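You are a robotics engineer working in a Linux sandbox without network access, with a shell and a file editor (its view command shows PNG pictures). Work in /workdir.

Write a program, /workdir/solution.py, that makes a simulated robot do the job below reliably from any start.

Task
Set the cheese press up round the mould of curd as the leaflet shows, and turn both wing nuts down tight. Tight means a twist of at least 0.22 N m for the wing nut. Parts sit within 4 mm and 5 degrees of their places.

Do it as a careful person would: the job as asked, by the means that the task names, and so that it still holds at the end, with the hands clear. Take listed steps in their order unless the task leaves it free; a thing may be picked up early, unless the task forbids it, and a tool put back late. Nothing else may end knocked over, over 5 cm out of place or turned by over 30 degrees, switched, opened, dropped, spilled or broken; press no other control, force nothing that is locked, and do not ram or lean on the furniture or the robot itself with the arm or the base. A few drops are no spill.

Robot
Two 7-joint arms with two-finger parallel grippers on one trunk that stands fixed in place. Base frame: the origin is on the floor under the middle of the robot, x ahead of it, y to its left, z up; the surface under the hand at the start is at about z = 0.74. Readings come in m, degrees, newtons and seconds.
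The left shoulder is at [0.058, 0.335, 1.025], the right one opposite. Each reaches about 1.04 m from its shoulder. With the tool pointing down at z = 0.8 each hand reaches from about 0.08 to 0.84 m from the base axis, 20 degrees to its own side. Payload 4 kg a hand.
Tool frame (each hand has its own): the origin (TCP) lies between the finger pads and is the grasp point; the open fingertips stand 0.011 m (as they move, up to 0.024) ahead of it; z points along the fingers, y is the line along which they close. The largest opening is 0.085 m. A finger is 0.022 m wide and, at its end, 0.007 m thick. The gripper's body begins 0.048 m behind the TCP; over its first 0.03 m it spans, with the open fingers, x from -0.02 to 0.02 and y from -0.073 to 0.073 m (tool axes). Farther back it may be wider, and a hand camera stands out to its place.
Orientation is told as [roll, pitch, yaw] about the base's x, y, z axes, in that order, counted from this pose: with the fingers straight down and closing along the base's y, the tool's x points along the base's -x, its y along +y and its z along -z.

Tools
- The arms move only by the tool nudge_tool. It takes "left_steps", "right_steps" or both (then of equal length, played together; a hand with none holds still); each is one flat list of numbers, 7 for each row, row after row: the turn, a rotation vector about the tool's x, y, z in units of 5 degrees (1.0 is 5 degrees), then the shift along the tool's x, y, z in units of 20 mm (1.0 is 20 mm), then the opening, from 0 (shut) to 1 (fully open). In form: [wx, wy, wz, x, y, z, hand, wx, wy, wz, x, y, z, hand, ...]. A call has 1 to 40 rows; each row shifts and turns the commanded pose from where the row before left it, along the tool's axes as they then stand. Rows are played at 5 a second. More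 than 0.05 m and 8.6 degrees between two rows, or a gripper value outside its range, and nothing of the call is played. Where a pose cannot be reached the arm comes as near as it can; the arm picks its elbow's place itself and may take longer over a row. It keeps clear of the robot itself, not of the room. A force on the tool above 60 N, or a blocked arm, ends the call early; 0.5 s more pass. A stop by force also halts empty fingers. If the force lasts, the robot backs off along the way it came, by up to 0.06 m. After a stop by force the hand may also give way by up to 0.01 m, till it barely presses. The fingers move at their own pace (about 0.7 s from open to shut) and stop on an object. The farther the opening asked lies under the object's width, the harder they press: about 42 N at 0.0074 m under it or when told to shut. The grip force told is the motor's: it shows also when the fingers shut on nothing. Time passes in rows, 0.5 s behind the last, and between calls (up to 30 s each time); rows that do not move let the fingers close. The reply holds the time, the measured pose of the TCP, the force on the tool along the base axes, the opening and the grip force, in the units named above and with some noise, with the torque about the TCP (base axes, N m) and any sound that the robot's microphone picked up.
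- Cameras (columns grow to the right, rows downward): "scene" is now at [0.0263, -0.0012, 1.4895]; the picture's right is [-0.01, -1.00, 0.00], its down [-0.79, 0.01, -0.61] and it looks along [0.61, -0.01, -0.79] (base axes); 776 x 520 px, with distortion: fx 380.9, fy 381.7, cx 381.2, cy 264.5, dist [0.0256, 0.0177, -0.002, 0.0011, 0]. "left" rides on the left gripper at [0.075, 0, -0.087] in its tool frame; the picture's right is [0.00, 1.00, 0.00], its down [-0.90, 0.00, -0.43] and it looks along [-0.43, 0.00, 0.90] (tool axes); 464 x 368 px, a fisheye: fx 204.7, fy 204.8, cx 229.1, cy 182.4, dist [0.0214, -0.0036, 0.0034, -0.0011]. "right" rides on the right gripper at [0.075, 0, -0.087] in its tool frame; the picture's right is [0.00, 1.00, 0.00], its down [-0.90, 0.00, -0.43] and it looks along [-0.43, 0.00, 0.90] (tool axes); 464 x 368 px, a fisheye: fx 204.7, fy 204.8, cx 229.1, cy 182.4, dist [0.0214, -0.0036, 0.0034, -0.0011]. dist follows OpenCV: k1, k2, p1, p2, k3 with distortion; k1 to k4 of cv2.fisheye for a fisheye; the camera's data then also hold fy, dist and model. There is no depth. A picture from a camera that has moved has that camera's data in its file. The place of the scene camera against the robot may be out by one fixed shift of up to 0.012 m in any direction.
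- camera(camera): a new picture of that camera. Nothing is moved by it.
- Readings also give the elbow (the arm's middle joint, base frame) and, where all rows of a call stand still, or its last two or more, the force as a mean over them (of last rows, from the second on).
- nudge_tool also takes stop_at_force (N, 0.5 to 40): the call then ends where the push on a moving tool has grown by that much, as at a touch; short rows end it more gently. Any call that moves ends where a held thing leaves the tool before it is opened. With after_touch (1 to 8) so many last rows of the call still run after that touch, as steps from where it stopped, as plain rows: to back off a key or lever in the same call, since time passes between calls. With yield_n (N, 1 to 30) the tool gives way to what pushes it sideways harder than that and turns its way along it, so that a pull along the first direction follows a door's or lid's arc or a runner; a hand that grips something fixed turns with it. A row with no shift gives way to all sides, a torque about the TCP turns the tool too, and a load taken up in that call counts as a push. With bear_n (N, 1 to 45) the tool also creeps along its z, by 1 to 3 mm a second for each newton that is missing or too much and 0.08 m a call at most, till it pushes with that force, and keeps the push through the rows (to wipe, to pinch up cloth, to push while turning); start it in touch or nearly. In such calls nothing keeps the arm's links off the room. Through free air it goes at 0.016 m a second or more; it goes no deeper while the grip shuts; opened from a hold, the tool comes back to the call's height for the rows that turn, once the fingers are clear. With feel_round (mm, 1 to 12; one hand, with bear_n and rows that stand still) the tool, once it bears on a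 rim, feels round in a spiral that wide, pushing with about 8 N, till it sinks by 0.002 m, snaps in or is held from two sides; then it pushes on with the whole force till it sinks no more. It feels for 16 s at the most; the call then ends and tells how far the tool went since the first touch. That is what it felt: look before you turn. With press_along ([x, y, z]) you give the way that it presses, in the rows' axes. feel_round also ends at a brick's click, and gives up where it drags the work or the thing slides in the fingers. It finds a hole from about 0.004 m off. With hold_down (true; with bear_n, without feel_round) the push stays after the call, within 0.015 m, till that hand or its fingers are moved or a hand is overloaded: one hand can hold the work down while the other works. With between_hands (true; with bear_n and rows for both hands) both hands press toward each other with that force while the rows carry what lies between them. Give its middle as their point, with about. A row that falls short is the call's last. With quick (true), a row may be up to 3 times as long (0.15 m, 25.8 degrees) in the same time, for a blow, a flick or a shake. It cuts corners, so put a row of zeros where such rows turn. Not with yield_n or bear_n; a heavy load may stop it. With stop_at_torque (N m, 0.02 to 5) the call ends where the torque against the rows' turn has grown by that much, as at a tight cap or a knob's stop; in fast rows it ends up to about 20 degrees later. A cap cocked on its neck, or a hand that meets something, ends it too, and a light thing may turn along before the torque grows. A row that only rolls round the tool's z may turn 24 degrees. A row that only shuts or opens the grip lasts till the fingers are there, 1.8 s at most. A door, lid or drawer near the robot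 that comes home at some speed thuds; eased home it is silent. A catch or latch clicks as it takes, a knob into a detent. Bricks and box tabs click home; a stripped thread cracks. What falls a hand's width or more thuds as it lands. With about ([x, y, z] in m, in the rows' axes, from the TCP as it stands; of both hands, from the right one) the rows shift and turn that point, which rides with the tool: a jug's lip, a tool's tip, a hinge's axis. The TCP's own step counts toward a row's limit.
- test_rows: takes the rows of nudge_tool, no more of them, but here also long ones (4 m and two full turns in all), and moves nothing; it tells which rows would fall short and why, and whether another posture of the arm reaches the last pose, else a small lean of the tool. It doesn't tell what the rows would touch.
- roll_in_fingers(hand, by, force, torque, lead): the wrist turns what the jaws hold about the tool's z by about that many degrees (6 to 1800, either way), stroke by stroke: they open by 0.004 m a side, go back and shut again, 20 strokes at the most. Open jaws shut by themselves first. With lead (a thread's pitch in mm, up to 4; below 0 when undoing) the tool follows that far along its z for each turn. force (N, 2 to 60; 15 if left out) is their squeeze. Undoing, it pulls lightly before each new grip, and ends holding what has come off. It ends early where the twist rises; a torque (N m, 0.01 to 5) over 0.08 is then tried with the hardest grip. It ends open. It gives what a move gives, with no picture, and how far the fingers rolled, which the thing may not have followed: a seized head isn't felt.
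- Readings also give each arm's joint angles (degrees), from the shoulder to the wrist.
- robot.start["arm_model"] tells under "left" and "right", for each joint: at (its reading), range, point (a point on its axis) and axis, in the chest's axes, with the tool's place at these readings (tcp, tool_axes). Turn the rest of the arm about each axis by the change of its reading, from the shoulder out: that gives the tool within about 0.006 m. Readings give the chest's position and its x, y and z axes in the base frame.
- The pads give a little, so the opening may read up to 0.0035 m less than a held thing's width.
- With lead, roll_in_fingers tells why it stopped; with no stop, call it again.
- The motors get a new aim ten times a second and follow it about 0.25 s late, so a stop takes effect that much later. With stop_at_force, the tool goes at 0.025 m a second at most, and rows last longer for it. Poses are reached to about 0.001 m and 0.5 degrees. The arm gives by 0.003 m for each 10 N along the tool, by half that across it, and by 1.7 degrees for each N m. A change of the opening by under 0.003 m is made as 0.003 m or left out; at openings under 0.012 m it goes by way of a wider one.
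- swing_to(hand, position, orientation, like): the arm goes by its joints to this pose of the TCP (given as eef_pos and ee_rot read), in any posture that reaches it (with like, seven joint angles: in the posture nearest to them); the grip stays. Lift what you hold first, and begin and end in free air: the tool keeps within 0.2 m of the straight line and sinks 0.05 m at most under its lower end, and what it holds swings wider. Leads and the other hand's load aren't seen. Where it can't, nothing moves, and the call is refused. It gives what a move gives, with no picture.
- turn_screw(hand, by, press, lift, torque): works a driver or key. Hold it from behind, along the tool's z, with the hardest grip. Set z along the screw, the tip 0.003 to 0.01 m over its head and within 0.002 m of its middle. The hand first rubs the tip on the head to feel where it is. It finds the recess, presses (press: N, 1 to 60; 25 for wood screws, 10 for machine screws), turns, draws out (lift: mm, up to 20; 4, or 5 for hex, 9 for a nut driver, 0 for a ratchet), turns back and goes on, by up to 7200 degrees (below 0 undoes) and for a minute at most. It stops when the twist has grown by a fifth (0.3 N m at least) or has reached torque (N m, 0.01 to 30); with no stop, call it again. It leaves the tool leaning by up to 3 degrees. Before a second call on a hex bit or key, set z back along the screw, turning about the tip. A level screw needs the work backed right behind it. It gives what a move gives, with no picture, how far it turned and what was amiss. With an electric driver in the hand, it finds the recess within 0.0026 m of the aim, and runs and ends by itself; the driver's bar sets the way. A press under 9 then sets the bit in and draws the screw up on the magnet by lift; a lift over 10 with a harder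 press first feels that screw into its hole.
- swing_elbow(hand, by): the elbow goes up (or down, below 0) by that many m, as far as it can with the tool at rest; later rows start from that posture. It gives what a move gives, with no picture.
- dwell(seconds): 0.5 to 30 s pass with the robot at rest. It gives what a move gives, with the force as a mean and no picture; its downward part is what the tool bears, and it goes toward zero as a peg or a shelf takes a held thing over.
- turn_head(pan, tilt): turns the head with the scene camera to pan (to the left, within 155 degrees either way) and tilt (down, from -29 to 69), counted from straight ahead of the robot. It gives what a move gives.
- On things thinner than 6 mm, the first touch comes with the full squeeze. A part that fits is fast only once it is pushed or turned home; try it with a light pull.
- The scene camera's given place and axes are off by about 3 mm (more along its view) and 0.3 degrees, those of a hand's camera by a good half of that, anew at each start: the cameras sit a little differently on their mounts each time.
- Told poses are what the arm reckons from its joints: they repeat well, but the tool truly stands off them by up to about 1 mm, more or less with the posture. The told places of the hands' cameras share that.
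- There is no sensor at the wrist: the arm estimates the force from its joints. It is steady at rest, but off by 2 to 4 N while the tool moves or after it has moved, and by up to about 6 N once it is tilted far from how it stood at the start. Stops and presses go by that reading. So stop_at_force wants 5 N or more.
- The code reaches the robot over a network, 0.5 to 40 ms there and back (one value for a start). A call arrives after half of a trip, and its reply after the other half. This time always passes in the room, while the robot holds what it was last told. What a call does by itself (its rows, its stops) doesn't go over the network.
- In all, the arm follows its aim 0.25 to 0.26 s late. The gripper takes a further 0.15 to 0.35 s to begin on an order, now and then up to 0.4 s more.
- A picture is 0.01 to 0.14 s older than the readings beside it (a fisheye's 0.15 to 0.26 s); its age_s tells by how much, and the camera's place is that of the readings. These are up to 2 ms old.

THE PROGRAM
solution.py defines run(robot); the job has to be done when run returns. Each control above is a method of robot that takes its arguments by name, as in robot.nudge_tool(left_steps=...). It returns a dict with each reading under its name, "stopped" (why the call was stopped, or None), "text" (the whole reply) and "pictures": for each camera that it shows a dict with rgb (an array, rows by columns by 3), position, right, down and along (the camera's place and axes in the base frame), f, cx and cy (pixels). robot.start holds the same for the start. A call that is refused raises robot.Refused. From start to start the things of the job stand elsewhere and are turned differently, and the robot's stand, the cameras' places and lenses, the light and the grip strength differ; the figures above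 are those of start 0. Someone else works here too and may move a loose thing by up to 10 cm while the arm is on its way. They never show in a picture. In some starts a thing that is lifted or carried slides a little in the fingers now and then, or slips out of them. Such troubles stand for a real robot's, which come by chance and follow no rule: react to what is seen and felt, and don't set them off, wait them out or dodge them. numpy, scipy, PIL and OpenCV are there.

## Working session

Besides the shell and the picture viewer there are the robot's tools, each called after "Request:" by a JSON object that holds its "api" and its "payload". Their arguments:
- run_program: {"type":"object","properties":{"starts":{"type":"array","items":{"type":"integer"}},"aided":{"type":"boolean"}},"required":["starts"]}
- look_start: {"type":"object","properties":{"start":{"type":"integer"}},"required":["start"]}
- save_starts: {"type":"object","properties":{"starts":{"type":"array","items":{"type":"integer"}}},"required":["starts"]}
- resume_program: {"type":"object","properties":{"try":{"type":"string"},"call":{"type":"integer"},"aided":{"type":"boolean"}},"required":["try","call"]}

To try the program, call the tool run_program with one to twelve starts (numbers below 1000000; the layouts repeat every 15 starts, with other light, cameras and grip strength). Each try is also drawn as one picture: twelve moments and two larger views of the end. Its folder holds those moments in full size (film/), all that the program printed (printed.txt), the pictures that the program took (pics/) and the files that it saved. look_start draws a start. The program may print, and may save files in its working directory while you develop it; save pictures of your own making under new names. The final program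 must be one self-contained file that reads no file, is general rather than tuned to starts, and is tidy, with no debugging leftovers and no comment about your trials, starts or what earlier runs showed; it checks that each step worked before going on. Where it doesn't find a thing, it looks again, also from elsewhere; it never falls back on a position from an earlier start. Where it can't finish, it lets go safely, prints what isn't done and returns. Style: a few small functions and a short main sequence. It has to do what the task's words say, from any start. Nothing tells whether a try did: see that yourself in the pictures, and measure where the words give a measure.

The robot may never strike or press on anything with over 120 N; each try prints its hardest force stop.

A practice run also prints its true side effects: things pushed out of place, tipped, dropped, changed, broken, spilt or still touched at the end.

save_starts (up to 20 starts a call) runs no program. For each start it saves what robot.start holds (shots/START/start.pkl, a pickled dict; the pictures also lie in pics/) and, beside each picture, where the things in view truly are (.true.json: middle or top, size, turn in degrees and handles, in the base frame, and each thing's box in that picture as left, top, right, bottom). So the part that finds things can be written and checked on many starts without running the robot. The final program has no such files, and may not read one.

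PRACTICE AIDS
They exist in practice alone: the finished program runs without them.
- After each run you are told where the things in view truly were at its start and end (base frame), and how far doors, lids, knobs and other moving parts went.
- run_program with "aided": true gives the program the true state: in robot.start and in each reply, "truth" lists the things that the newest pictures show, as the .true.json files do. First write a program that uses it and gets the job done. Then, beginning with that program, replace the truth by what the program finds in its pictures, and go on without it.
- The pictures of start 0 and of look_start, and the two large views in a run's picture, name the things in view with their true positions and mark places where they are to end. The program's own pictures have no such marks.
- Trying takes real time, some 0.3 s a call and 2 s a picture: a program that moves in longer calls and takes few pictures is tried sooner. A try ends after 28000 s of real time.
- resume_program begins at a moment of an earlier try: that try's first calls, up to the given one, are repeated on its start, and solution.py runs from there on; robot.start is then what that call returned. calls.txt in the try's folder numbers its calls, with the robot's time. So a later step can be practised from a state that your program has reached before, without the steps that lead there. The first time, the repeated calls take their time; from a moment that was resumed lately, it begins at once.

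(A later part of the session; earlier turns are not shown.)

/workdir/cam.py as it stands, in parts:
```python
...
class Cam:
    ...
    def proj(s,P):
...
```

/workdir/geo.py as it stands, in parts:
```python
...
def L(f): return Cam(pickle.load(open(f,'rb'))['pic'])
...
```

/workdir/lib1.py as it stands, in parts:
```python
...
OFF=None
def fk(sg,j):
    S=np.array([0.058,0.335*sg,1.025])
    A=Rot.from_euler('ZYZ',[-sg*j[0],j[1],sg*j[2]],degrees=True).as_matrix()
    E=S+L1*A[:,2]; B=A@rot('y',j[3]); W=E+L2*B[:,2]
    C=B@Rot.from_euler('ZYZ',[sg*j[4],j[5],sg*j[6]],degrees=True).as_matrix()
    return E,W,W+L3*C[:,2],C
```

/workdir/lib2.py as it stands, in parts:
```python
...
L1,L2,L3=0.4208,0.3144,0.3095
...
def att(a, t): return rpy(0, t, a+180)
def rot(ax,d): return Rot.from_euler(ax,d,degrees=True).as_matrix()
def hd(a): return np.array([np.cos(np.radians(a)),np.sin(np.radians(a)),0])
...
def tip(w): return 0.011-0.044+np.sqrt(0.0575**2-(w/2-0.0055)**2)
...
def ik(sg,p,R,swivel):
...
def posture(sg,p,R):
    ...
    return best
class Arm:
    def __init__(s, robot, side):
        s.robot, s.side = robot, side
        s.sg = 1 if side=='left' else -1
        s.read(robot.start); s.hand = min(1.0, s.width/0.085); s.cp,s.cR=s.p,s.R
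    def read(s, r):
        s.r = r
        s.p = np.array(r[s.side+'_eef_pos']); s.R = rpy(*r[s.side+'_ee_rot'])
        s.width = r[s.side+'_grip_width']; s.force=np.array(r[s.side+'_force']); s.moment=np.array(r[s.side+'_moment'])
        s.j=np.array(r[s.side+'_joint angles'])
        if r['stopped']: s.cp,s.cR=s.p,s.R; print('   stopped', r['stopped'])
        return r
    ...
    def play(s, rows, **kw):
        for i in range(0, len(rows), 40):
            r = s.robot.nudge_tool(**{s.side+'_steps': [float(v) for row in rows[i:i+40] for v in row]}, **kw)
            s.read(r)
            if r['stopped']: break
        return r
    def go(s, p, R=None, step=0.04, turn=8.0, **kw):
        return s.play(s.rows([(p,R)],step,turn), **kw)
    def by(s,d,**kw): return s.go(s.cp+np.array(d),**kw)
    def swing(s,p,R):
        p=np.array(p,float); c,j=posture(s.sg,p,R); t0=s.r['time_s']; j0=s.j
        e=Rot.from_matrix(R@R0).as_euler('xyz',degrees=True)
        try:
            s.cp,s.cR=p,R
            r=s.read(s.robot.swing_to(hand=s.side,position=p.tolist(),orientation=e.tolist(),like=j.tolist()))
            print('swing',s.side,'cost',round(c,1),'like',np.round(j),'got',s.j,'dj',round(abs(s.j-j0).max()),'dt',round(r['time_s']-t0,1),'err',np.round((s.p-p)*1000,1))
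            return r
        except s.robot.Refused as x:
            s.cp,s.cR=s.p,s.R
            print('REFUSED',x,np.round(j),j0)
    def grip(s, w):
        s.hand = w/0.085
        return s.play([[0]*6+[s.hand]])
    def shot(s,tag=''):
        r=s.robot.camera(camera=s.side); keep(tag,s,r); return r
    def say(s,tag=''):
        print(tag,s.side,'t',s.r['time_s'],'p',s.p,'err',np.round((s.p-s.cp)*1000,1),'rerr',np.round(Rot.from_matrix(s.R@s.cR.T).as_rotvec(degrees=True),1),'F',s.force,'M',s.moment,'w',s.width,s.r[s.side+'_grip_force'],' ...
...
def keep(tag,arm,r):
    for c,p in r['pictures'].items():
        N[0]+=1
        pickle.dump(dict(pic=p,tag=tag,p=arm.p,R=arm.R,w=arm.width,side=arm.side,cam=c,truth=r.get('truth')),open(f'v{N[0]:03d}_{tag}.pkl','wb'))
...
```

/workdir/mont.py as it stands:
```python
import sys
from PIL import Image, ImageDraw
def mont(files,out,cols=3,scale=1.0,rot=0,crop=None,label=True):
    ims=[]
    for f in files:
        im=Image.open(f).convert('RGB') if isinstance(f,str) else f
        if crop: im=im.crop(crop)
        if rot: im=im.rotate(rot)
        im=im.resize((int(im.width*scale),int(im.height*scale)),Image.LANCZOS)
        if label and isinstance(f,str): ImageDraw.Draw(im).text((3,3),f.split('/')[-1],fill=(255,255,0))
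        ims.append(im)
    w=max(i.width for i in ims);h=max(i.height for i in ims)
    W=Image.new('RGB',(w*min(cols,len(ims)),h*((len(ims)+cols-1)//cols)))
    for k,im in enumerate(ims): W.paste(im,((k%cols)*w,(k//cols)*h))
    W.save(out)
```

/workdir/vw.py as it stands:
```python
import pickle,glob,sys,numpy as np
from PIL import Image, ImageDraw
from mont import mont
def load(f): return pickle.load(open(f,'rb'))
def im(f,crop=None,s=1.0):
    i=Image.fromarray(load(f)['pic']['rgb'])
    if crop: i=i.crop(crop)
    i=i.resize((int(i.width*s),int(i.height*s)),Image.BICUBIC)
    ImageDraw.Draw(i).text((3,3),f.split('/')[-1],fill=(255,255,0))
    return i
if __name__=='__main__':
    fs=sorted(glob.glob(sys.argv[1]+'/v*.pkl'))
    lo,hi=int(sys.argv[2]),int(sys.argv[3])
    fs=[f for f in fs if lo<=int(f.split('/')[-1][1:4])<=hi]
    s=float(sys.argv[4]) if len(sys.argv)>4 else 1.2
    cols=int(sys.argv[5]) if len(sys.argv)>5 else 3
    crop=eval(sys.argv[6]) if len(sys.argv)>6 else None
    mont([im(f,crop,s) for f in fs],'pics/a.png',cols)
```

View /workdir/pics/a.png

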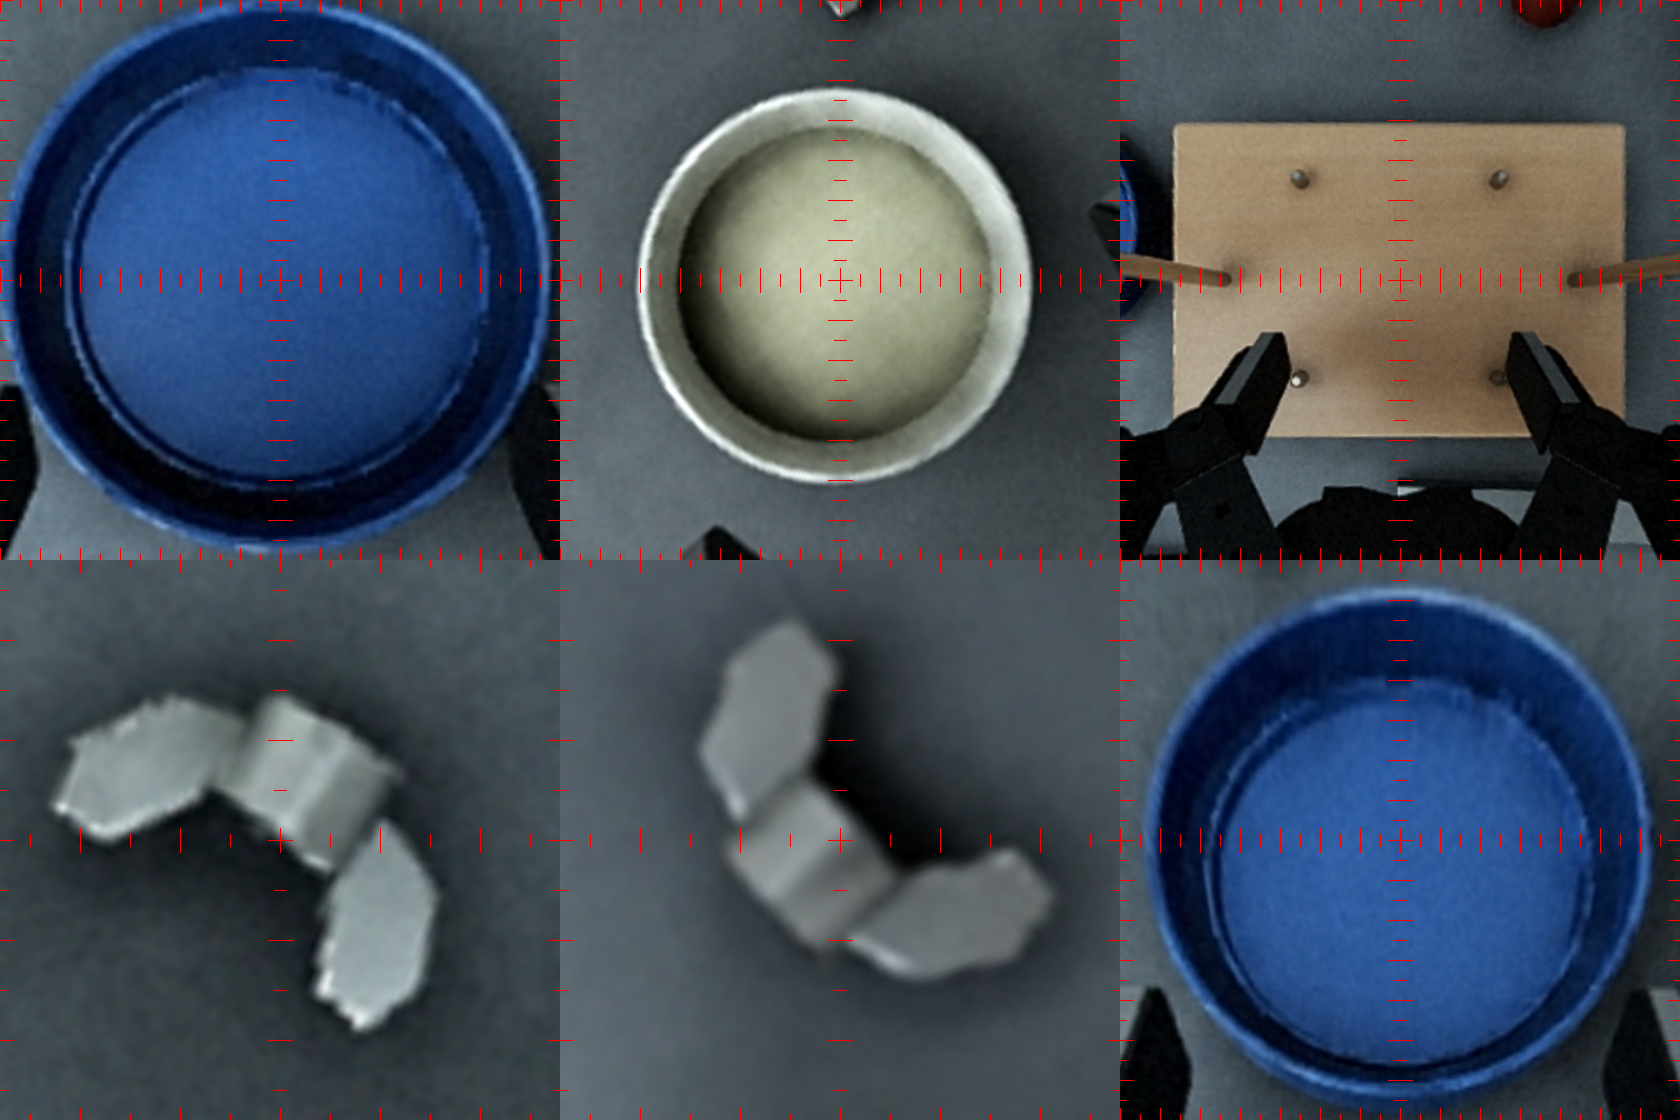

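```bash
cd /workdir; cat > g2.py <<'EOF'
from geo import *
def own(C,c,yaw,z=0.7485,half=0.026,res=0.00007):
    g=np.arange(-half,half,res)+res/2
    n=np.array([np.cos(np.radians(yaw-90)),np.sin(np.radians(yaw-90))]); s=np.array([n[1],-n[0]])
    xy=np.array(c)+(-g[:,None,None])*n+g[None,:,None]*s
    uv=C.proj(np.concatenate([xy,np.full(xy.shape[:2]+(1,),z)],-1)).astype(np.float32)
    a=cv2.remap(C.rgb,uv[...,0],uv[...,1],cv2.INTER_CUBIC)
    im=Image.fromarray(np.clip(a*1.3,0,255).astype('uint8')); d=ImageDraw.Draw(im); N=im.width
    for k in range(-5,6):
        p=N/2+k*0.005/res
        for e in range(-5,6):
            q=N/2+e*0.005/res; d.line([(p-3,q),(p+3,q)],fill=(255,0,0)); d.line([(p,q-3),(p,q+3)],fill=(255,0,0))
    d.ellipse([N/2-6,N/2-6,N/2+6,N/2+6],outline=(255,255,0))
    return im
b='runs/005_start0/'
mont([own(L(b+'v008_nut.pkl'),[.7335,.3255],-125),own(L(b+'v010_nut.pkl'),[.586,-.413],43)],'pics/a.png',2)
EOF
python3 g2.py
```

```text
(no output)
```

View /workdir/pics/a.png

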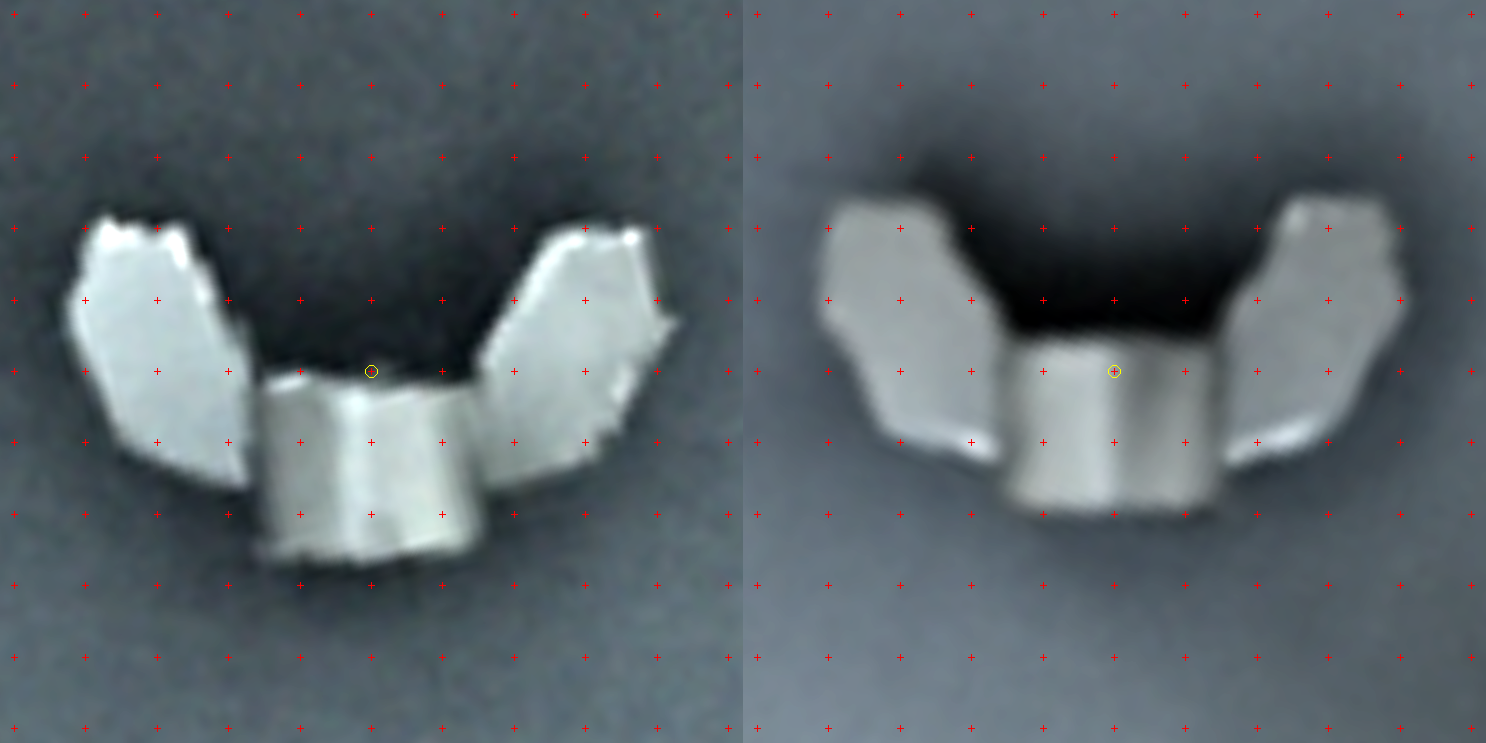

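```bash
cd /workdir; cat lib2.py > solution.py; cat >> solution.py <<'EOF'
def near(A,name,c):
    L=[t for t in A.r['truth'] if t['name']==name]
    return min(L,key=lambda t:np.linalg.norm(np.array(t['centre'])-c)) if L else None
def brief(t): return t and (t['centre'],t['yaw'],t['tilt'],t['foot_top_z'])
def trim(A,p):
    for k in range(3):
        e=p-A.p
        if np.linalg.norm(e[:2])<0.0003: break
        A.by(e*0.8)
def run(robot):
    L = Arm(robot,'left'); Rr=Arm(robot,'right')
    Rr.swing([0.27,-0.38,1.02],att(0,0))
    L.swing([0.27,0.38,1.02],att(0,0))
    keep('scene',L,robot.camera(camera='scene'))
    t=near(L,'wing nut',[0.7,0.3,0.75]); c=np.array(t['centre']); n=hd(t['yaw']-90); a=t['yaw']+90
    R=att(a,60); b=np.array([-0.005,0,tip(0.042)-0.0045])
    g=c+0.004*n; g[2]=0.7487
    p=g-R@b
    L.hand=0.06/0.085
    L.swing(p+[0,0,0.15],R); L.go(p+[0,0,0.03]); L.shot('lying'); L.go(p,step=0.01); L.say('at')
    L.grip(0); L.say('shut'); L.go(p+[0,0,0.12]); L.shot('held'); L.say(); print(brief(near(L,'wing nut',c)))
    R=att(100,-30); g=np.array([0.55,0.33,0.7555]); p=g-R@b
    L.swing(p+[0,0,0.1],R); L.shot('held'); print(brief(near(L,'wing nut',g)))
    L.go(p+[0,0,0.008]); L.go(p-[0,0,0.001],step=0.002,stop_at_force=6); L.say('down'); print(brief(near(L,'wing nut',g)))
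    L.grip(0.06); L.shot('stood'); L.by([0,0,0.1]); t=near(L,'wing nut',g); print(brief(t))
    c=np.array(t['centre'])
    for tau in (25,0):
        R=att(-80,tau); g=np.array([c[0],c[1],0.7425]); p=g-R@np.array([0,0,tip(0.017)])
        L.swing(p+[0,0,0.1],R); L.go(p+[0,0,0.03]); L.shot('standing')
        if tau: L.go(p+[0,0,0.1])
    L.hand=0.035/0.085
    R=att(10,0); L.go(p+[0,0,0.03],R); L.go(p,step=0.01); L.grip(0); L.say('hub'); L.by([0,0,0.1]); L.shot('held')
    rod=np.array([0.61,0.088,0.936]); p=rod+[0,0,0.0025+tip(0.017)]
    L.swing(p+[0,0,0.06],att(120,0)); L.go(p+[0,0,0.005]); t=near(L,'wing nut',rod); print(brief(t))
    q=L.p+np.append((rod-t['centre'])[:2],0); L.go(q); trim(L,q); L.say('over'); print(brief(near(L,'wing nut',rod))); L.shot('over')
    L.by([0,0,-0.012],step=0.001,stop_at_force=6); L.say('touch'); print(brief(near(L,'wing nut',rod)))
    for k in range(8):
        r=L.play([[0,0,3,0,0,0,0]]*2,bear_n=5); L.say('turn'); print(brief(near(L,'wing nut',rod)), brief(near(L,'cheese press base',rod)))
        if k==0: print(r['text'])
    L.grip(0.06); L.cp,L.cR=L.p,L.R; L.by([0,0,0.03]); L.shot('after'); print(brief(near(L,'wing nut',rod)))
EOF
```

```text
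(no output)
```

Request:
{"api": "run_program", "payload": {"starts": [0], "aided": true}}

```text
start 0: the program ran to its end; ended at 80 s after 48 calls; force stops 0; side effects: none; picture: runs/007_start0/film.png
truly, at the start (base frame, m): whey dish middle [0.64, 0.205, 0.75], turned 88.0 degrees; cheese mould middle [0.749, -0.221, 0.77], turned -160.0 degrees; yellow pressing disc middle [0.461, 0.346, 0.755], turned -84.0 degrees; red pusher block middle [0.783, -0.086, 0.758], turned 134.0 degrees; wooden pressing bar middle [0.432, 0.169, 0.749], turned -89.0 degrees; metal top bar middle [0.478, -0.106, 0.745], turned -92.0 degrees; spring middle [0.747, 0.24, 0.756], turned 60.0 degrees; brass collar middle [0.636, 0.324, 0.744], turned -44.0 degrees; spring middle [0.768, -0.433, 0.756], turned 33.0 degrees; brass collar middle [0.544, -0.189, 0.744], turned -26.0 degrees; wing nut middle [0.733, 0.324, 0.748], turned -125.0 degrees; wing nut middle [0.586, -0.413, 0.748], turned 43.0 degrees; cheese press base middle [0.61, 0.0, 0.838], turned -90.0 degrees
truly, at the end (base frame, m): whey dish middle [0.64, 0.205, 0.75], turned 88.0 degrees; cheese mould middle [0.749, -0.221, 0.77], turned -160.0 degrees; yellow pressing disc middle [0.461, 0.346, 0.755], turned -84.0 degrees; red pusher block middle [0.783, -0.086, 0.758], turned 134.0 degrees; wooden pressing bar middle [0.432, 0.169, 0.749], turned -89.0 degrees; metal top bar middle [0.478, -0.106, 0.745], turned -92.0 degrees; spring middle [0.747, 0.24, 0.756], turned 60.0 degrees; brass collar middle [0.636, 0.324, 0.744], turned -44.0 degrees; spring middle [0.768, -0.433, 0.756], turned 33.0 degrees; brass collar middle [0.544, -0.189, 0.744], turned -26.0 degrees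; wing nut middle [0.513, 0.096, 0.748], turned 175.0 degrees; wing nut middle [0.586, -0.413, 0.748], turned 43.0 degrees; cheese press base middle [0.612, 0.005, 0.838], turned -94.0 degrees; leaflet middle [0.901, 0.289, 0.873], turned -86.0 degrees
.7]
right_force: [0.7, -1.4, -0.9]
right_moment: [0.19, 0.08, -0.05]
right_grip_width: 0.0851
right_grip_force: 0.1
right_joint angles: [93.1, 24.2, 135.3, 122.2, -17.0, 76.2, 49.3]
right_elbow: [0.067, -0.153, 1.4072]
left joints allow a turn about the tool's z of: [310.0, -70.0]
chest position: [-0.0002, -0.0001, 1.0249]
chest axes: [[1.0, 0.0, 0.0002], [0.0, 1.0, 0.0001], [-0.0002, -0.0001, 1.0]]
head pan, tilt: [-0.8, 52.2]
turn left t 69.5 p [0.6197 0.083  0.9595] err [-0.3 -0.7 -6.5] rerr [  0.    0.1 -59.7] F [-2.2 -0.9  3.2] M [ 0.08 -0.11 -0.02] w 0.0165 41.4 j [ 24.3  45.9   1.5  53.   -1.   81.4 -83.1]
([0.618, 0.093, 0.938], -88.0, 89, [0.924, 0.952]) ([0.61, 0.0, 0.838], -90.0, 0, [0.74, 0.936])
turn left t 70.8 p [0.619  0.0813 0.9596] err [-1.  -2.4 -6.4] rerr [  0.1  -0.1 -89.9] F [-2.1 -2.3  6. ] M [ 0.23  0.07 -0.12] w 0.0165 42.3 j [ 21.9  45.9  -4.7  53.3   3.5  80.8 -55.6]
([0.623, 0.09, 0.938], -118.0, 89, [0.924, 0.952]) ([0.61, 0.0, 0.838], -90.0, 0, [0.74, 0.936])
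turn left t 72.1 p [0.6199 0.084  0.956 ] err [ -0.1   0.3 -10. ] rerr [  -0.2   -0.  -119.8] F [-2.4  0.3  1.7] M [ 0.14 -0.15 -0.04] w 0.0165 41.7 j [ 19.1  46.5 -10.9  53.4   7.9  80.8 -27.9]
([0.627, 0.09, 0.934], -147.0, 87, [0.92, 0.949]) ([0.61, 0.0, 0.838], -90.0, 0, [0.74, 0.936])
turn left t 73.4 p [0.6192 0.0822 0.9552] err [ -0.8  -1.5 -10.8] rerr [  -0.1   -0.3 -150. ] F [-0.6  0.1  3.4] M [0.05 0.02 0.05] w 0.0165 41.7 j [ 16.8  47.  -17.1  53.6  12.5  80.8  -0.3]
([0.628, 0.083, 0.933], -177.0, 88, [0.919, 0.948]) ([0.61, 0.0, 0.838], -90.0, 0, [0.74, 0.936])
turn left t 74.7 p [0.619  0.0808 0.9549] err [ -1.   -2.9 -11.1] rerr [  0.1   0.1 180. ] F [-1.5 -2.5  2.7] M [ 0.14 -0.09 -0.02] w 0.0165 42.2 j [ 14.7  48.  -23.1  53.2  17.1  81.5  27. ]
([0.627, 0.077, 0.933], 153.0, 88, [0.919, 0.947]) ([0.61, 0.0, 0.838], -90.0, 0, [0.74, 0.936])
turn left t 76.0 p [0.6163 0.0791 0.9553] err [ -3.7  -4.6 -10.7] rerr [ -0.    0.6 149.9] F [-7.  -3.3  7. ] M [0.23 0.13 0.  ] w 0.0165 41.6 j [ 12.4  48.7 -29.3  53.6  21.4  82.   54.7]
([0.621, 0.071, 0.934], 122.0, 88, [0.919, 0.948]) ([0.609, 0.002, 0.839], -91.0, 1, [0.74, 0.937])
turn left t 77.3 p [0.617  0.0793 0.9573] err [-3.  -4.4 -8.7] rerr [  0.4   0.1 120. ] F [-6.4 -4.3  7.3] M [ 0.19  0.03 -0.05] w 0.0165 42.1 j [ 10.7  50.  -34.9  52.7  26.1  83.8  82.3]
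([0.617, 0.07, 0.936], 93.0, 87, [0.921, 0.95]) ([0.611, 0.002, 0.841], -92.0, 2, [0.74, 0.942])
([0.513, 0.096, 0.748], 175.0, 90, [0.734, 0.762])
```

```bash
cd /workdir; D=$(ls -d runs/* | tail -1); echo $D; grep -vE "^(left_|right_|chest|head)" $D/printed.txt | cut -c1-190 | head -50; python3 vw.py $D 2 16 1.5 4 "(92,90,372,330)"; python3 -c "
from vw import *; im('$D/v001_scene.pkl').save('pics/b.png')"
```

```text
runs/007_start0
swing right cost 1.5 like [ 95.  22. 130. 121. -18.  74.  42.] got [ 93.1  24.2 135.3 122.2 -17.   76.2  49.3] dj 193 dt 9.2 err [-0.5  0.3 -0.2]
swing left cost 1.5 like [ 95.  22. 130. 121. -18.  74.  42.] got [ 93.3  24.  135.5 122.3 -17.   76.   48.9] dj 195 dt 18.6 err [ 0.1  0.1 -0.2]
swing left cost 0.1 like [ -19.   44.    0.  102. -102.   46.  141.] got [ -19.2   43.9    1.   102.3 -101.2   46.7  140.8] dj 134 dt 6.6 err [ 0.3 -0.2  0. ]
at left t 27.7 p [0.7192 0.3336 0.7621] err [ 0.1 -0.1  0.1] rerr [-0.   0.  -0.1] F [-1.  -2.1  1.9] M [0.44 0.26 0.32] w 0.0605 0.0 j [ -18.6   62.8    1.9  100.1 -115.3   52.7  161.2]
shut left t 29.3 p [0.7192 0.3336 0.7621] err [ 0.1 -0.1  0.1] rerr [-0.   0.  -0.1] F [-1.1 -2.2  2. ] M [0.45 0.27 0.32] w 0.042 41.3 j [ -18.6   62.8    1.9  100.1 -115.2   52.7  161.3]
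 left t 30.4 p [0.7188 0.3339 0.882 ] err [-0.3  0.2  0. ] rerr [ 0.1  0.1 -0.1] F [-0.1 -1.3 -0.3] M [0.4  0.17 0.09] w 0.042 42.0 j [ -19.    47.4    1.3  102.7 -104.6   47.7  145.8]
([0.733, 0.324, 0.868], -125.0, 90, [0.86, 0.877])
REFUSED it found no way there; nothing moved [-19.  39.   0.  95. -36.  57. -58.] [ -19.    47.4    1.3  102.7 -104.6   47.7  145.8]
([0.733, 0.324, 0.868], -125.0, 90, [0.86, 0.877])
down left t 33.9 p [0.5483 0.3425 0.7663] err [ 0.6 -0.6 -1.2] rerr [-0.1 -0.1  0. ] F [-0.1 -0.3  1.3] M [0.3  0.25 0.01] w 0.042 42.7 j [  -8.6   65.4   30.6  129.5 -118.4   89.4  175.6]
([0.563, 0.333, 0.753], -125.0, 90, [0.744, 0.761])
([0.556, 0.337, 0.748], -125.0, 123, [0.735, 0.761])
swing left cost 0.0 like [-17.  38.   0.  94. -31.  55. 116.] got [-17.   38.3   0.6  93.6 -31.   56.  116.9] dj 78 dt 4.6 err [ 0.4 -0.3  0.1]
swing left cost 0.0 like [-0. 36. -0. 91.  0. 53. 80.] got [-0.8 35.7  0.4 91.5 -0.6 52.8 81.7] dj 34 dt 2.5 err [-0.3 -0.1  0.1]
hub left t 51.9 p [0.5563 0.3368 0.7702] err [ 0.3 -0.2  3.3] rerr [-0.1 -0.2 -0.2] F [-3.1  0.3  5. ] M [-0.07 -0.16 -0.03] w 0.0167 41.6 j [ 13.2  46.2  22.7  96.7 -24.7  41.9  11.9]
swing left cost 0.1 like [  29.   44.   13.   46.   -9.   91. -140.] got [  28.8   43.    13.8   47.4   -9.5   90.4 -138.5] dj 146 dt 8.1 err [0.2 0.1 0.1]
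([0.6, 0.092, 0.945], -28.0, 89, [0.932, 0.959])
over left t 65.0 p [0.6198 0.0842 0.9678] err [0.1 0.9 0. ] rerr [-0.1  0.  -0.3] F [-1.1 -1.  -1.6] M [ 0.16 -0.02 -0.12] w 0.0165 41.6 j [  29.1   45.6   13.7   52.7   -9.9   82.8 -137.9]
([0.61, 0.088, 0.946], -28.0, 89, [0.932, 0.96])
   stopped stopped in row 7 (left hand): the force on the tool changed by as much as was asked; the commanded pose now lies on the row's line, as far along as the tool got
touch left t 66.9 p [0.62   0.0837 0.966 ] err [0. 0. 0.] rerr [0. 0. 0.] F [-0.7 -0.7  0.1] M [ 0.12 -0.11  0.03] w 0.0165 41.8 j [  29.1   45.7   13.7   52.8  -10.    82.6 -137.9]
([0.611, 0.088, 0.944], -28.0, 89, [0.93, 0.958])
turn left t 68.2 p [0.6193 0.0819 0.966 ] err [-0.7 -1.8  0. ] rerr [ -0.4  -0.1 -29.7] F [-3.3 -2.2  4.6] M [ 0.   -0.15  0.03] w 0.0165 42.2 j [  26.7   45.5    7.5   52.7   -5.8   82.1 -1
([0.613, 0.09, 0.944], -58.0, 89, [0.93, 0.958]) ([0.61, 0.0, 0.838], -90.0, 0, [0.74, 0.936])
time_s: 68.2
left joints allow a turn about the tool's z of: [310.0, -70.0]
turn left t 69.5 p [0.6197 0.083  0.9595] err [-0.3 -0.7 -6.5] rerr [  0.    0.1 -59.7] F [-2.2 -0.9  3.2] M [ 0.08 -0.11 -0.02] w 0.0165 41.4 j [ 24.3  45.9   1.5  53.   -1.   81.4 -83.1]
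([0.618, 0.093, 0.938], -88.0, 89, [0.924, 0.952]) ([0.61, 0.0, 0.838], -90.0, 0, [0.74, 0.936])
turn left t 70.8 p [0.619  0.0813 0.9596] err [-1.  -2.4 -6.4] rerr [  0.1  -0.1 -89.9] F [-2.1 -2.3  6. ] M [ 0.23  0.07 -0.12] w 0.0165 42.3 j [ 21.9  45.9  -4.7  53.3   3.5  80.8 -55.6]
([0.623, 0.09, 0.938], -118.0, 89, [0.924, 0.952]) ([0.61, 0.0, 0.838], -90.0, 0, [0.74, 0.936])
turn left t 72.1 p [0.6199 0.084  0.956 ] err [ -0.1   0.3 -10. ] rerr [  -0.2   -0.  -119.8] F [-2.4  0.3  1.7] M [ 0.14 -0.15 -0.04] w 0.0165 41.7 j [ 19.1  46.5 -10.9  53.4   7.9  80.8 -2
([0.627, 0.09, 0.934], -147.0, 87, [0.92, 0.949]) ([0.61, 0.0, 0.838], -90.0, 0, [0.74, 0.936])
turn left t 73.4 p [0.6192 0.0822 0.9552] err [ -0.8  -1.5 -10.8] rerr [  -0.1   -0.3 -150. ] F [-0.6  0.1  3.4] M [0.05 0.02 0.05] w 0.0165 41.7 j [ 16.8  47.  -17.1  53.6  12.5  80.8  -0.3
([0.628, 0.083, 0.933], -177.0, 88, [0.919, 0.948]) ([0.61, 0.0, 0.838], -90.0, 0, [0.74, 0.936])
turn left t 74.7 p [0.619  0.0808 0.9549] err [ -1.   -2.9 -11.1] rerr [  0.1   0.1 180. ] F [-1.5 -2.5  2.7] M [ 0.14 -0.09 -0.02] w 0.0165 42.2 j [ 14.7  48.  -23.1  53.2  17.1  81.5  27. 
([0.627, 0.077, 0.933], 153.0, 88, [0.919, 0.947]) ([0.61, 0.0, 0.838], -90.0, 0, [0.74, 0.936])
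turn left t 76.0 p [0.6163 0.0791 0.9553] err [ -3.7  -4.6 -10.7] rerr [ -0.    0.6 149.9] F [-7.  -3.3  7. ] M [0.23 0.13 0.  ] w 0.0165 41.6 j [ 12.4  48.7 -29.3  53.6  21.4  82.   54.7]
([0.621, 0.071, 0.934], 122.0, 88, [0.919, 0.948]) ([0.609, 0.002, 0.839], -91.0, 1, [0.74, 0.937])
turn left t 77.3 p [0.617  0.0793 0.9573] err [-3.  -4.4 -8.7] rerr [  0.4   0.1 120. ] F [-6.4 -4.3  7.3] M [ 0.19  0.03 -0.05] w 0.0165 42.1 j [ 10.7  50.  -34.9  52.7  26.1  83.8  82.3]
([0.617, 0.07, 0.936], 93.0, 87, [0.921, 0.95]) ([0.611, 0.002, 0.841], -92.0, 2, [0.74, 0.942])
([0.513, 0.096, 0.748], 175.0, 90, [0.734, 0.762])
```

View /workdir/pics/a.png

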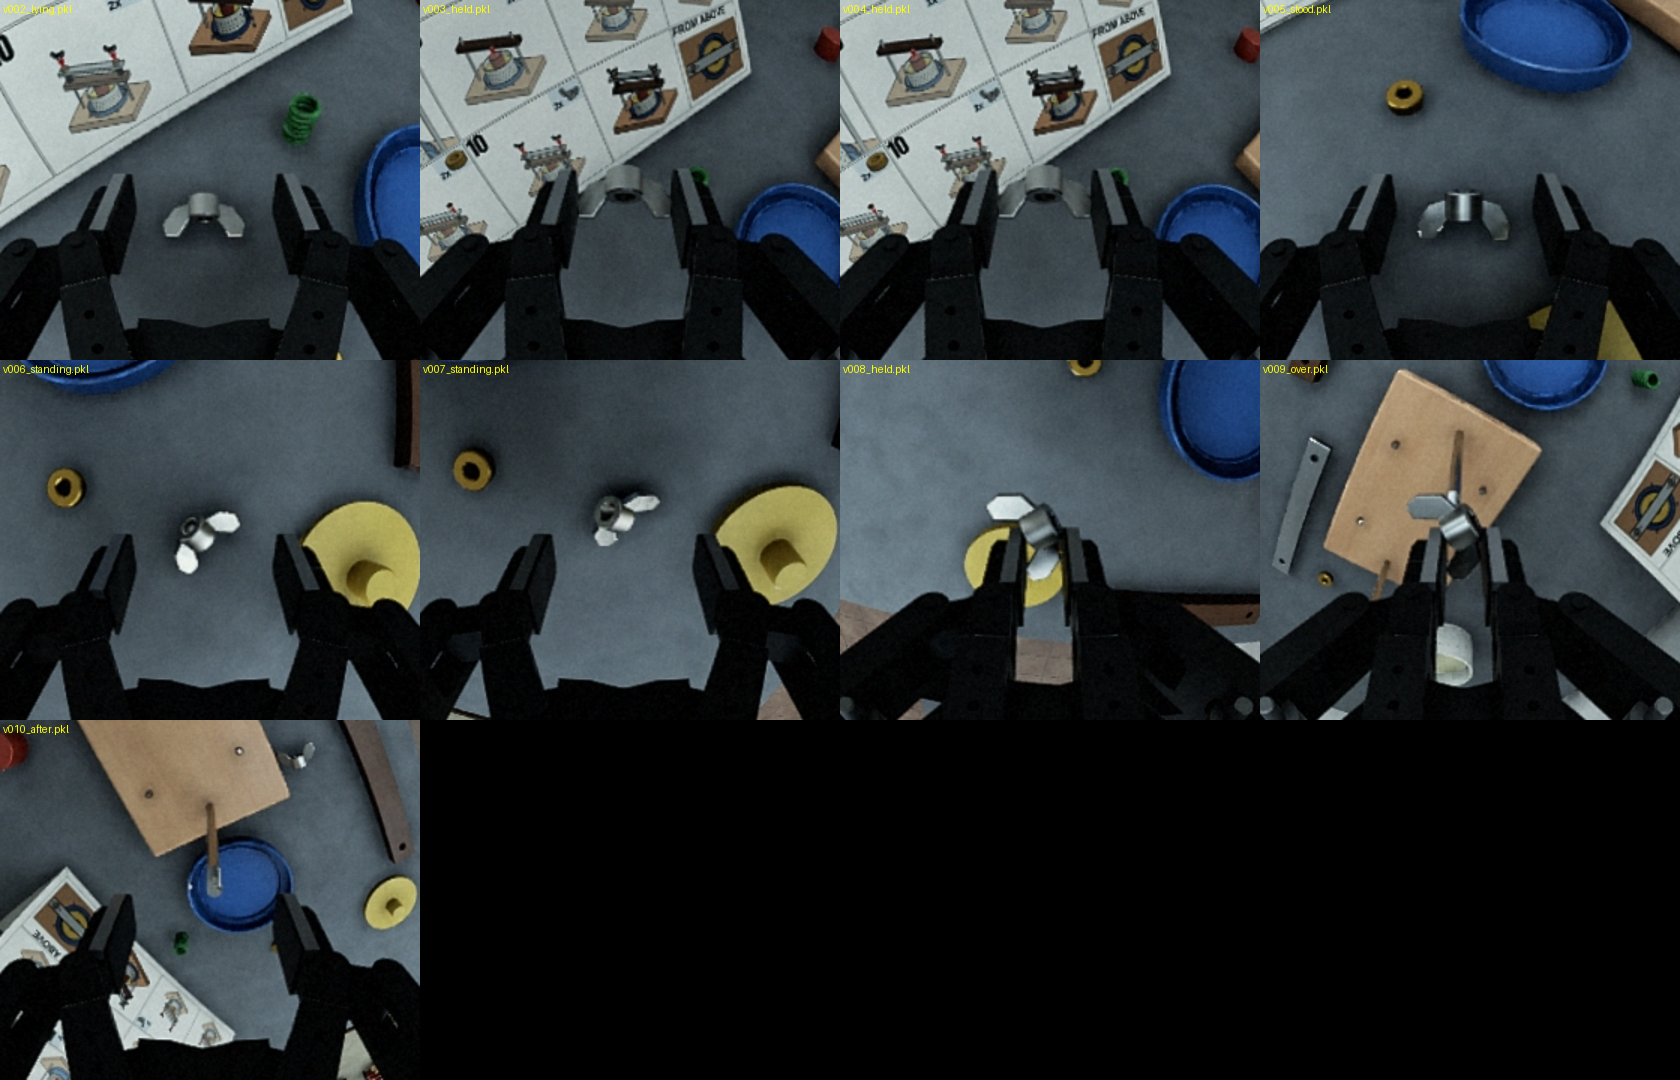

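View /workdir/pics/b.png

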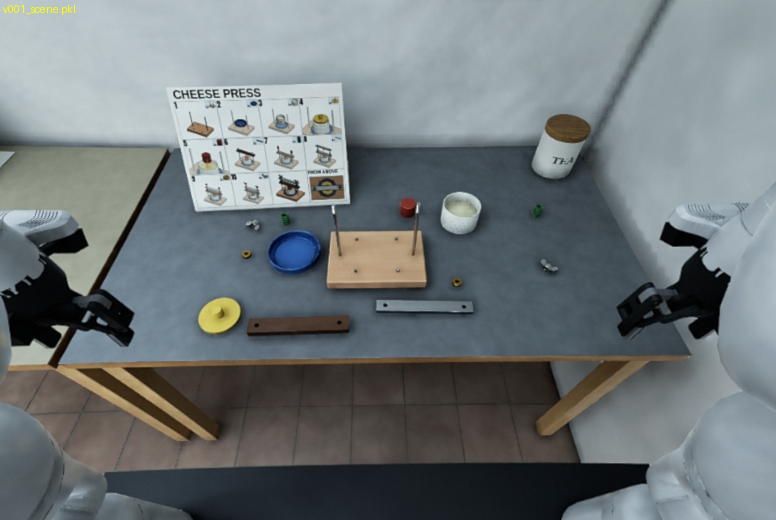

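```bash
cd /workdir; python3 - <<'EOF'
s=open('lib2.py').read()
s=s.replace("class Arm:",'''def fk(sg,j):
    S=np.array([0.058,0.335*sg,1.025])
    A=Rot.from_euler('ZYZ',[-sg*j[0],j[1],sg*j[2]],degrees=True).as_matrix()
    B=A@rot('y',j[3]); C=B@Rot.from_euler('ZYZ',[sg*j[4],j[5],sg*j[6]+180],degrees=True).as_matrix()
    return S+L1*A[:,2]+L2*B[:,2]+L3*C[:,2],C
def wrap(a): return (a+180)%360-180
def angles(sg,p,R):
    az=np.degrees(np.arctan2(p[1]-0.335*sg,p[0]-0.058))
    a=az+wrap(np.degrees(np.arctan2(R[0,1],-R[1,1]))-az)
    return a,np.degrees(np.arctan2(R[:,2]@hd(a),-R[2,2]))
def between(sg,p,R,jm):
    best=None
    for sw in range(-60,61,10):
        r=ik(sg,p,R,sw)
        if r is None: return None
        for f1 in (0,1):
            for f2 in (0,1):
                j=r[0].copy()
                if f1: j[:3]=wrap(j[0]+180),-j[1],wrap(j[2]+180)
                if f2: j[4:]=wrap(j[4]+180),-j[5],wrap(j[6]+180)
                c=np.sum((j-jm)**2)+1e5*(abs(j[5])>115)+1e5*(abs(j).max()>173)
                if best is None or c<best[0]: best=(c,j)
    return best[1]
def route(sg,q0,j0,q1,j1,depth=3):
    qm=(q0+q1)/2; jm=(j0+j1)/2
    p,R=fk(sg,jm); Rm=att(*qm[3:]); off=p-(fk(sg,j0)[0]+fk(sg,j1)[0])/2
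    if depth and (np.linalg.norm(off)>0.05 or off[2]<-0.015 or R[2]@Rm[2]<np.cos(np.radians(6))):
        j=between(sg,qm[:3],Rm,jm)
        if j is not None: return route(sg,q0,j0,qm,j,depth-1)+route(sg,qm,j,q1,j1,depth-1)
    return [(q1,j1)]
class Arm:''')
s=s.replace("    def swing(s,p,R):\n        p=np.array(p,float); c,j=posture(s.sg,p,R); t0",'''    def swing(s,p,R):
        p=np.array(p,float); c,j=posture(s.sg,p,R)
        for q,jj in route(s.sg,np.r_[s.cp,angles(s.sg,s.cp,s.cR)],s.j,np.r_[p,angles(s.sg,p,R)],j):
            r=s.swing1(q[:3],att(*q[3:]),jj,c)
        return r
    def swing1(s,p,R,j,c):
        t0''')
s=s.replace("print('REFUSED',x,np.round(j),j0)","print('REFUSED',x,np.round(j),j0); raise")
s=s.replace("print('swing',s.side,'cost',round(c,1),'like',np.round(j),'got',s.j,'dj',round(abs(s.j-j0).max()),'dt',round(r['time_s']-t0,1),'err',np.round((s.p-p)*1000,1))","print('  swing',s.side,round(c,1),np.round(s.j),'off',round(abs(s.j-j).max()))")
s=s.replace("print('   stopped', r['stopped'])","print('   stopped', r['stopped'][:110])")
s+='''def near(A,name,c):
    L=[t for t in A.r['truth'] if t['name']==name]
    return min(L,key=lambda t:np.linalg.norm(np.array(t['centre'])-c)) if L else None
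def brief(t): return t and (t['centre'],t['yaw'],t['tilt'],t['foot_top_z'])
def trim(A,p):
    for k in range(3):
        e=p-A.p
        if np.linalg.norm(e[:2])<0.0003: break
        A.by(e*0.8)
'''
open('lib2.py','w').write(s)
EOF
cat lib2.py > solution.py; cat >> solution.py <<'EOF'
def run(robot):
    L = Arm(robot,'left'); Rr=Arm(robot,'right')
    t=near(L,'wing nut',[0.7,0.3,0.75]); c=np.array(t['centre']); n=hd(t['yaw']-90); a=t['yaw']+90
    L.swing1(np.array([0.5,0.3,1.0]),att(0,0),posture(1,np.array([0.5,0.3,1.0]),att(0,0))[1],0)
    R=att(a,60); b=np.array([-0.005,0,tip(0.042)-0.0045])
    g=c+0.004*n; g[2]=0.7487
    p=g-R@b
    L.hand=0.06/0.085
    L.swing(p+[0,0,0.15],R); L.go(p+[0,0,0.03]); L.go(p,step=0.01); L.say('at')
    L.grip(0); L.say('shut'); L.go(p+[0,0,0.15]); print(brief(near(L,'wing nut',c)))
    R=att(100,-30); g=np.array([0.55,0.33,0.7555]); p=g-R@b
    L.swing(p+[0,0,0.15],R); L.shot('held'); print(brief(near(L,'wing nut',g)))
    L.go(p+[0,0,0.008]); L.go(p-[0,0,0.001],step=0.002,stop_at_force=6); L.say('down'); print(brief(near(L,'wing nut',g)))
    L.grip(0.06); L.shot('stood'); L.by([0,0,0.1]); t=near(L,'wing nut',g); print(brief(t))
    c=np.array(t['centre'])
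    for tau in (25,0):
        R=att(-80,tau); g=np.array([c[0],c[1],0.7425]); p=g-R@np.array([0,0,tip(0.017)])
        L.swing(p+[0,0,0.1],R); L.go(p+[0,0,0.03]); L.shot('standing')
        if tau: L.go(p+[0,0,0.1])
    L.hand=0.035/0.085
    R=att(10,0); L.go(p+[0,0,0.03],R); L.go(p,step=0.01); L.grip(0); L.say('hub'); L.by([0,0,0.2]); L.shot('held')
    rod=np.array([0.61,0.088,0.936]); p=rod+[0,0,0.0025+tip(0.017)]
    L.swing(p+[0,0,0.06],att(120,0)); L.go(p+[0,0,0.005]); t=near(L,'wing nut',rod); print(brief(t))
    q=L.p+np.append((rod-t['centre'])[:2],0); L.go(q); trim(L,q); L.say('over'); print(brief(near(L,'wing nut',rod))); L.shot('over')
    L.by([0,0,-0.012],step=0.001,stop_at_force=6); L.say('touch'); print(brief(near(L,'wing nut',rod)))
    L.by([0,0,-0.001]); L.say('pressed')
    for k in range(8):
        r=L.go(L.cp-[0,0,0.0001],rot('z',-30)@L.cR,turn=15); L.say('turn'); print(brief(near(L,'wing nut',rod)), brief(near(L,'cheese press base',rod)))
    L.by([0,0,0.003]); L.say('pull');print(brief(near(L,'wing nut',rod)), brief(near(L,'cheese press base',rod)))
    L.by([0,0,-0.002]);
    L.grip(0.06); L.by([0,0,0.03]); L.shot('after'); print(brief(near(L,'wing nut',rod)))
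EOF
```

```text
(no output)
```

Request:
{"api": "run_program", "payload": {"starts": [0], "aided": true}}

```text
start 0: the program ran to its end; ended at 94 s after 55 calls; force stops 0; side effects: none; picture: runs/008_start0/film.png
truly, at the start (base frame, m): whey dish middle [0.64, 0.205, 0.75], turned 88.0 degrees; cheese mould middle [0.749, -0.221, 0.77], turned -160.0 degrees; yellow pressing disc middle [0.461, 0.346, 0.755], turned -84.0 degrees; red pusher block middle [0.783, -0.086, 0.758], turned 134.0 degrees; wooden pressing bar middle [0.432, 0.169, 0.749], turned -89.0 degrees; metal top bar middle [0.478, -0.106, 0.745], turned -92.0 degrees; spring middle [0.747, 0.24, 0.756], turned 60.0 degrees; brass collar middle [0.636, 0.324, 0.744], turned -44.0 degrees; spring middle [0.768, -0.433, 0.756], turned 33.0 degrees; brass collar middle [0.544, -0.189, 0.744], turned -26.0 degrees; wing nut middle [0.733, 0.324, 0.748], turned -125.0 degrees; wing nut middle [0.586, -0.413, 0.748], turned 43.0 degrees; cheese press base middle [0.61, 0.0, 0.838], turned -90.0 degrees
truly, at the end (base frame, m): whey dish middle [0.64, 0.205, 0.75], turned 88.0 degrees; cheese mould middle [0.749, -0.221, 0.77], turned -160.0 degrees; yellow pressing disc middle [0.503, 0.413, 0.755], turned -86.0 degrees; red pusher block middle [0.783, -0.086, 0.758], turned 134.0 degrees; wooden pressing bar middle [0.432, 0.169, 0.749], turned -89.0 degrees; metal top bar middle [0.478, -0.106, 0.745], turned -92.0 degrees; spring middle [0.747, 0.24, 0.756], turned 60.0 degrees; brass collar middle [0.636, 0.324, 0.744], turned -44.0 degrees; spring middle [0.768, -0.433, 0.756], turned 33.0 degrees; brass collar middle [0.544, -0.189, 0.744],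 turned -26.0 degrees; wing nut middle [0.612, 0.089, 0.94], turned -120.0 degrees; wing nut middle [0.586, -0.413, 0.748], turned 43.0 degrees; cheese press base middle [0.611, 0.001, 0.838], turned -91.0 degrees; leaflet middle [0.901, 0.289, 0.873], turned -86.0 degrees
0.  0.3] F [-1.   0.   2.5] M [0.19 0.05 0.07] w 0.0167 41.5 j [  19.3   44.9  -10.3   56.5    7.4   79.2 -118.3]
([0.61, 0.088, 0.941], 90.0, 0, [0.93, 0.952]) ([0.61, 0.0, 0.838], -90.0, 0, [0.74, 0.936])
turn left t 83.9 p [0.61   0.0871 0.956 ] err [-1.3  0.2  1.6] rerr [0.1 0.  0.1] F [-2.  -1.   1.2] M [0.24 0.15 0.02] w 0.0167 41.9 j [ 10.3  48.1 -33.2  56.1  24.5  81.8 -97.7]
([0.61, 0.088, 0.94], 60.0, 0, [0.929, 0.951]) ([0.61, 0.0, 0.838], -90.0, 0, [0.74, 0.936])
turn left t 84.9 p [0.61   0.0876 0.9558] err [-1.3  0.7  1.5] rerr [ 0.2  0.1 -0. ] F [-3.9  2.3  3.5] M [ 0.01 -0.21  0.04] w 0.0167 42.1 j [  3.6  53.9 -55.1  55.7  41.7  87.3 -76.3]
([0.61, 0.089, 0.94], 30.0, 0, [0.929, 0.951]) ([0.61, 0.001, 0.838], -90.0, 0, [0.74, 0.936])
turn left t 86.0 p [0.611  0.0885 0.9556] err [-0.3  1.6  1.4] rerr [0.3 0.1 0.2] F [-5.2  3.8  2.7] M [ 0.09 -0.43  0.01] w 0.0167 41.6 j [  2.1  56.4 -61.9  55.4  47.4  89.8 -48.8]
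([0.611, 0.089, 0.94], 0.0, 0, [0.929, 0.951]) ([0.611, 0.001, 0.838], -90.0, 0, [0.74, 0.936])
turn left t 87.0 p [0.6115 0.0893 0.9553] err [0.2 2.4 1.2] rerr [ 0.2 -0.   0.2] F [-3.2  1.5  1.4] M [ 0.47 -0.35  0.09] w 0.0167 41.6 j [  0.7  58.9 -69.   55.5  53.3  92.4 -21.3]
([0.612, 0.089, 0.94], -30.0, 0, [0.929, 0.951]) ([0.611, 0.001, 0.838], -91.0, 0, [0.74, 0.936])
turn left t 88.0 p [0.612  0.0897 0.9552] err [0.7 2.8 1.2] rerr [ 0.2 -0.1  0.2] F [-2.5  3.7  1.3] M [ 0.23 -0.17  0.01] w 0.0167 42.2 j [ -0.1  61.4 -75.4  55.5  58.8  95.2   6.7]
([0.612, 0.089, 0.94], -60.0, 0, [0.929, 0.951]) ([0.611, 0.001, 0.838], -91.0, 0, [0.74, 0.936])
turn left t 89.1 p [0.6123 0.0898 0.9552] err [1.  2.9 1.3] rerr [ 0.2 -0.1  0.5] F [-0.7  2.4  1.4] M [ 0.39 -0.31  0.02] w 0.0167 42.1 j [ -0.5  63.4 -80.1  55.5  62.8  97.4  35.1]
([0.612, 0.089, 0.94], -90.0, 0, [0.929, 0.951]) ([0.611, 0.001, 0.838], -91.0, 0, [0.74, 0.936])
turn left t 90.1 p [0.6127 0.0897 0.9551] err [1.4 2.8 1.3] rerr [ 0.1 -0.2  0.4] F [-0.9  4.5  0.4] M [ 0.09 -0.21  0.01] w 0.0167 41.7 j [ -0.7  66.  -86.2  55.5  68.1 100.4  63.7]
([0.612, 0.089, 0.94], -120.0, 0, [0.929, 0.951]) ([0.611, 0.001, 0.838], -91.0, 0, [0.74, 0.936])
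pull left t 90.8 p [0.6127 0.0891 0.9555] err [ 1.4  2.2 -1.3] rerr [ 0.2 -0.1  0.4] F [-0.4  3.4 -3.7] M [ 0.16 -0.22  0.06] w 0.0167 41.6 j [ -0.6  65.9 -86.1  55.3  68.1 100.5  63.7]
([0.612, 0.089, 0.94], -120.0, 0, [0.929, 0.951]) ([0.611, 0.001, 0.838], -91.0, 0, [0.74, 0.936])
([0.612, 0.089, 0.94], -120.0, 0, [0.929, 0.951])
```

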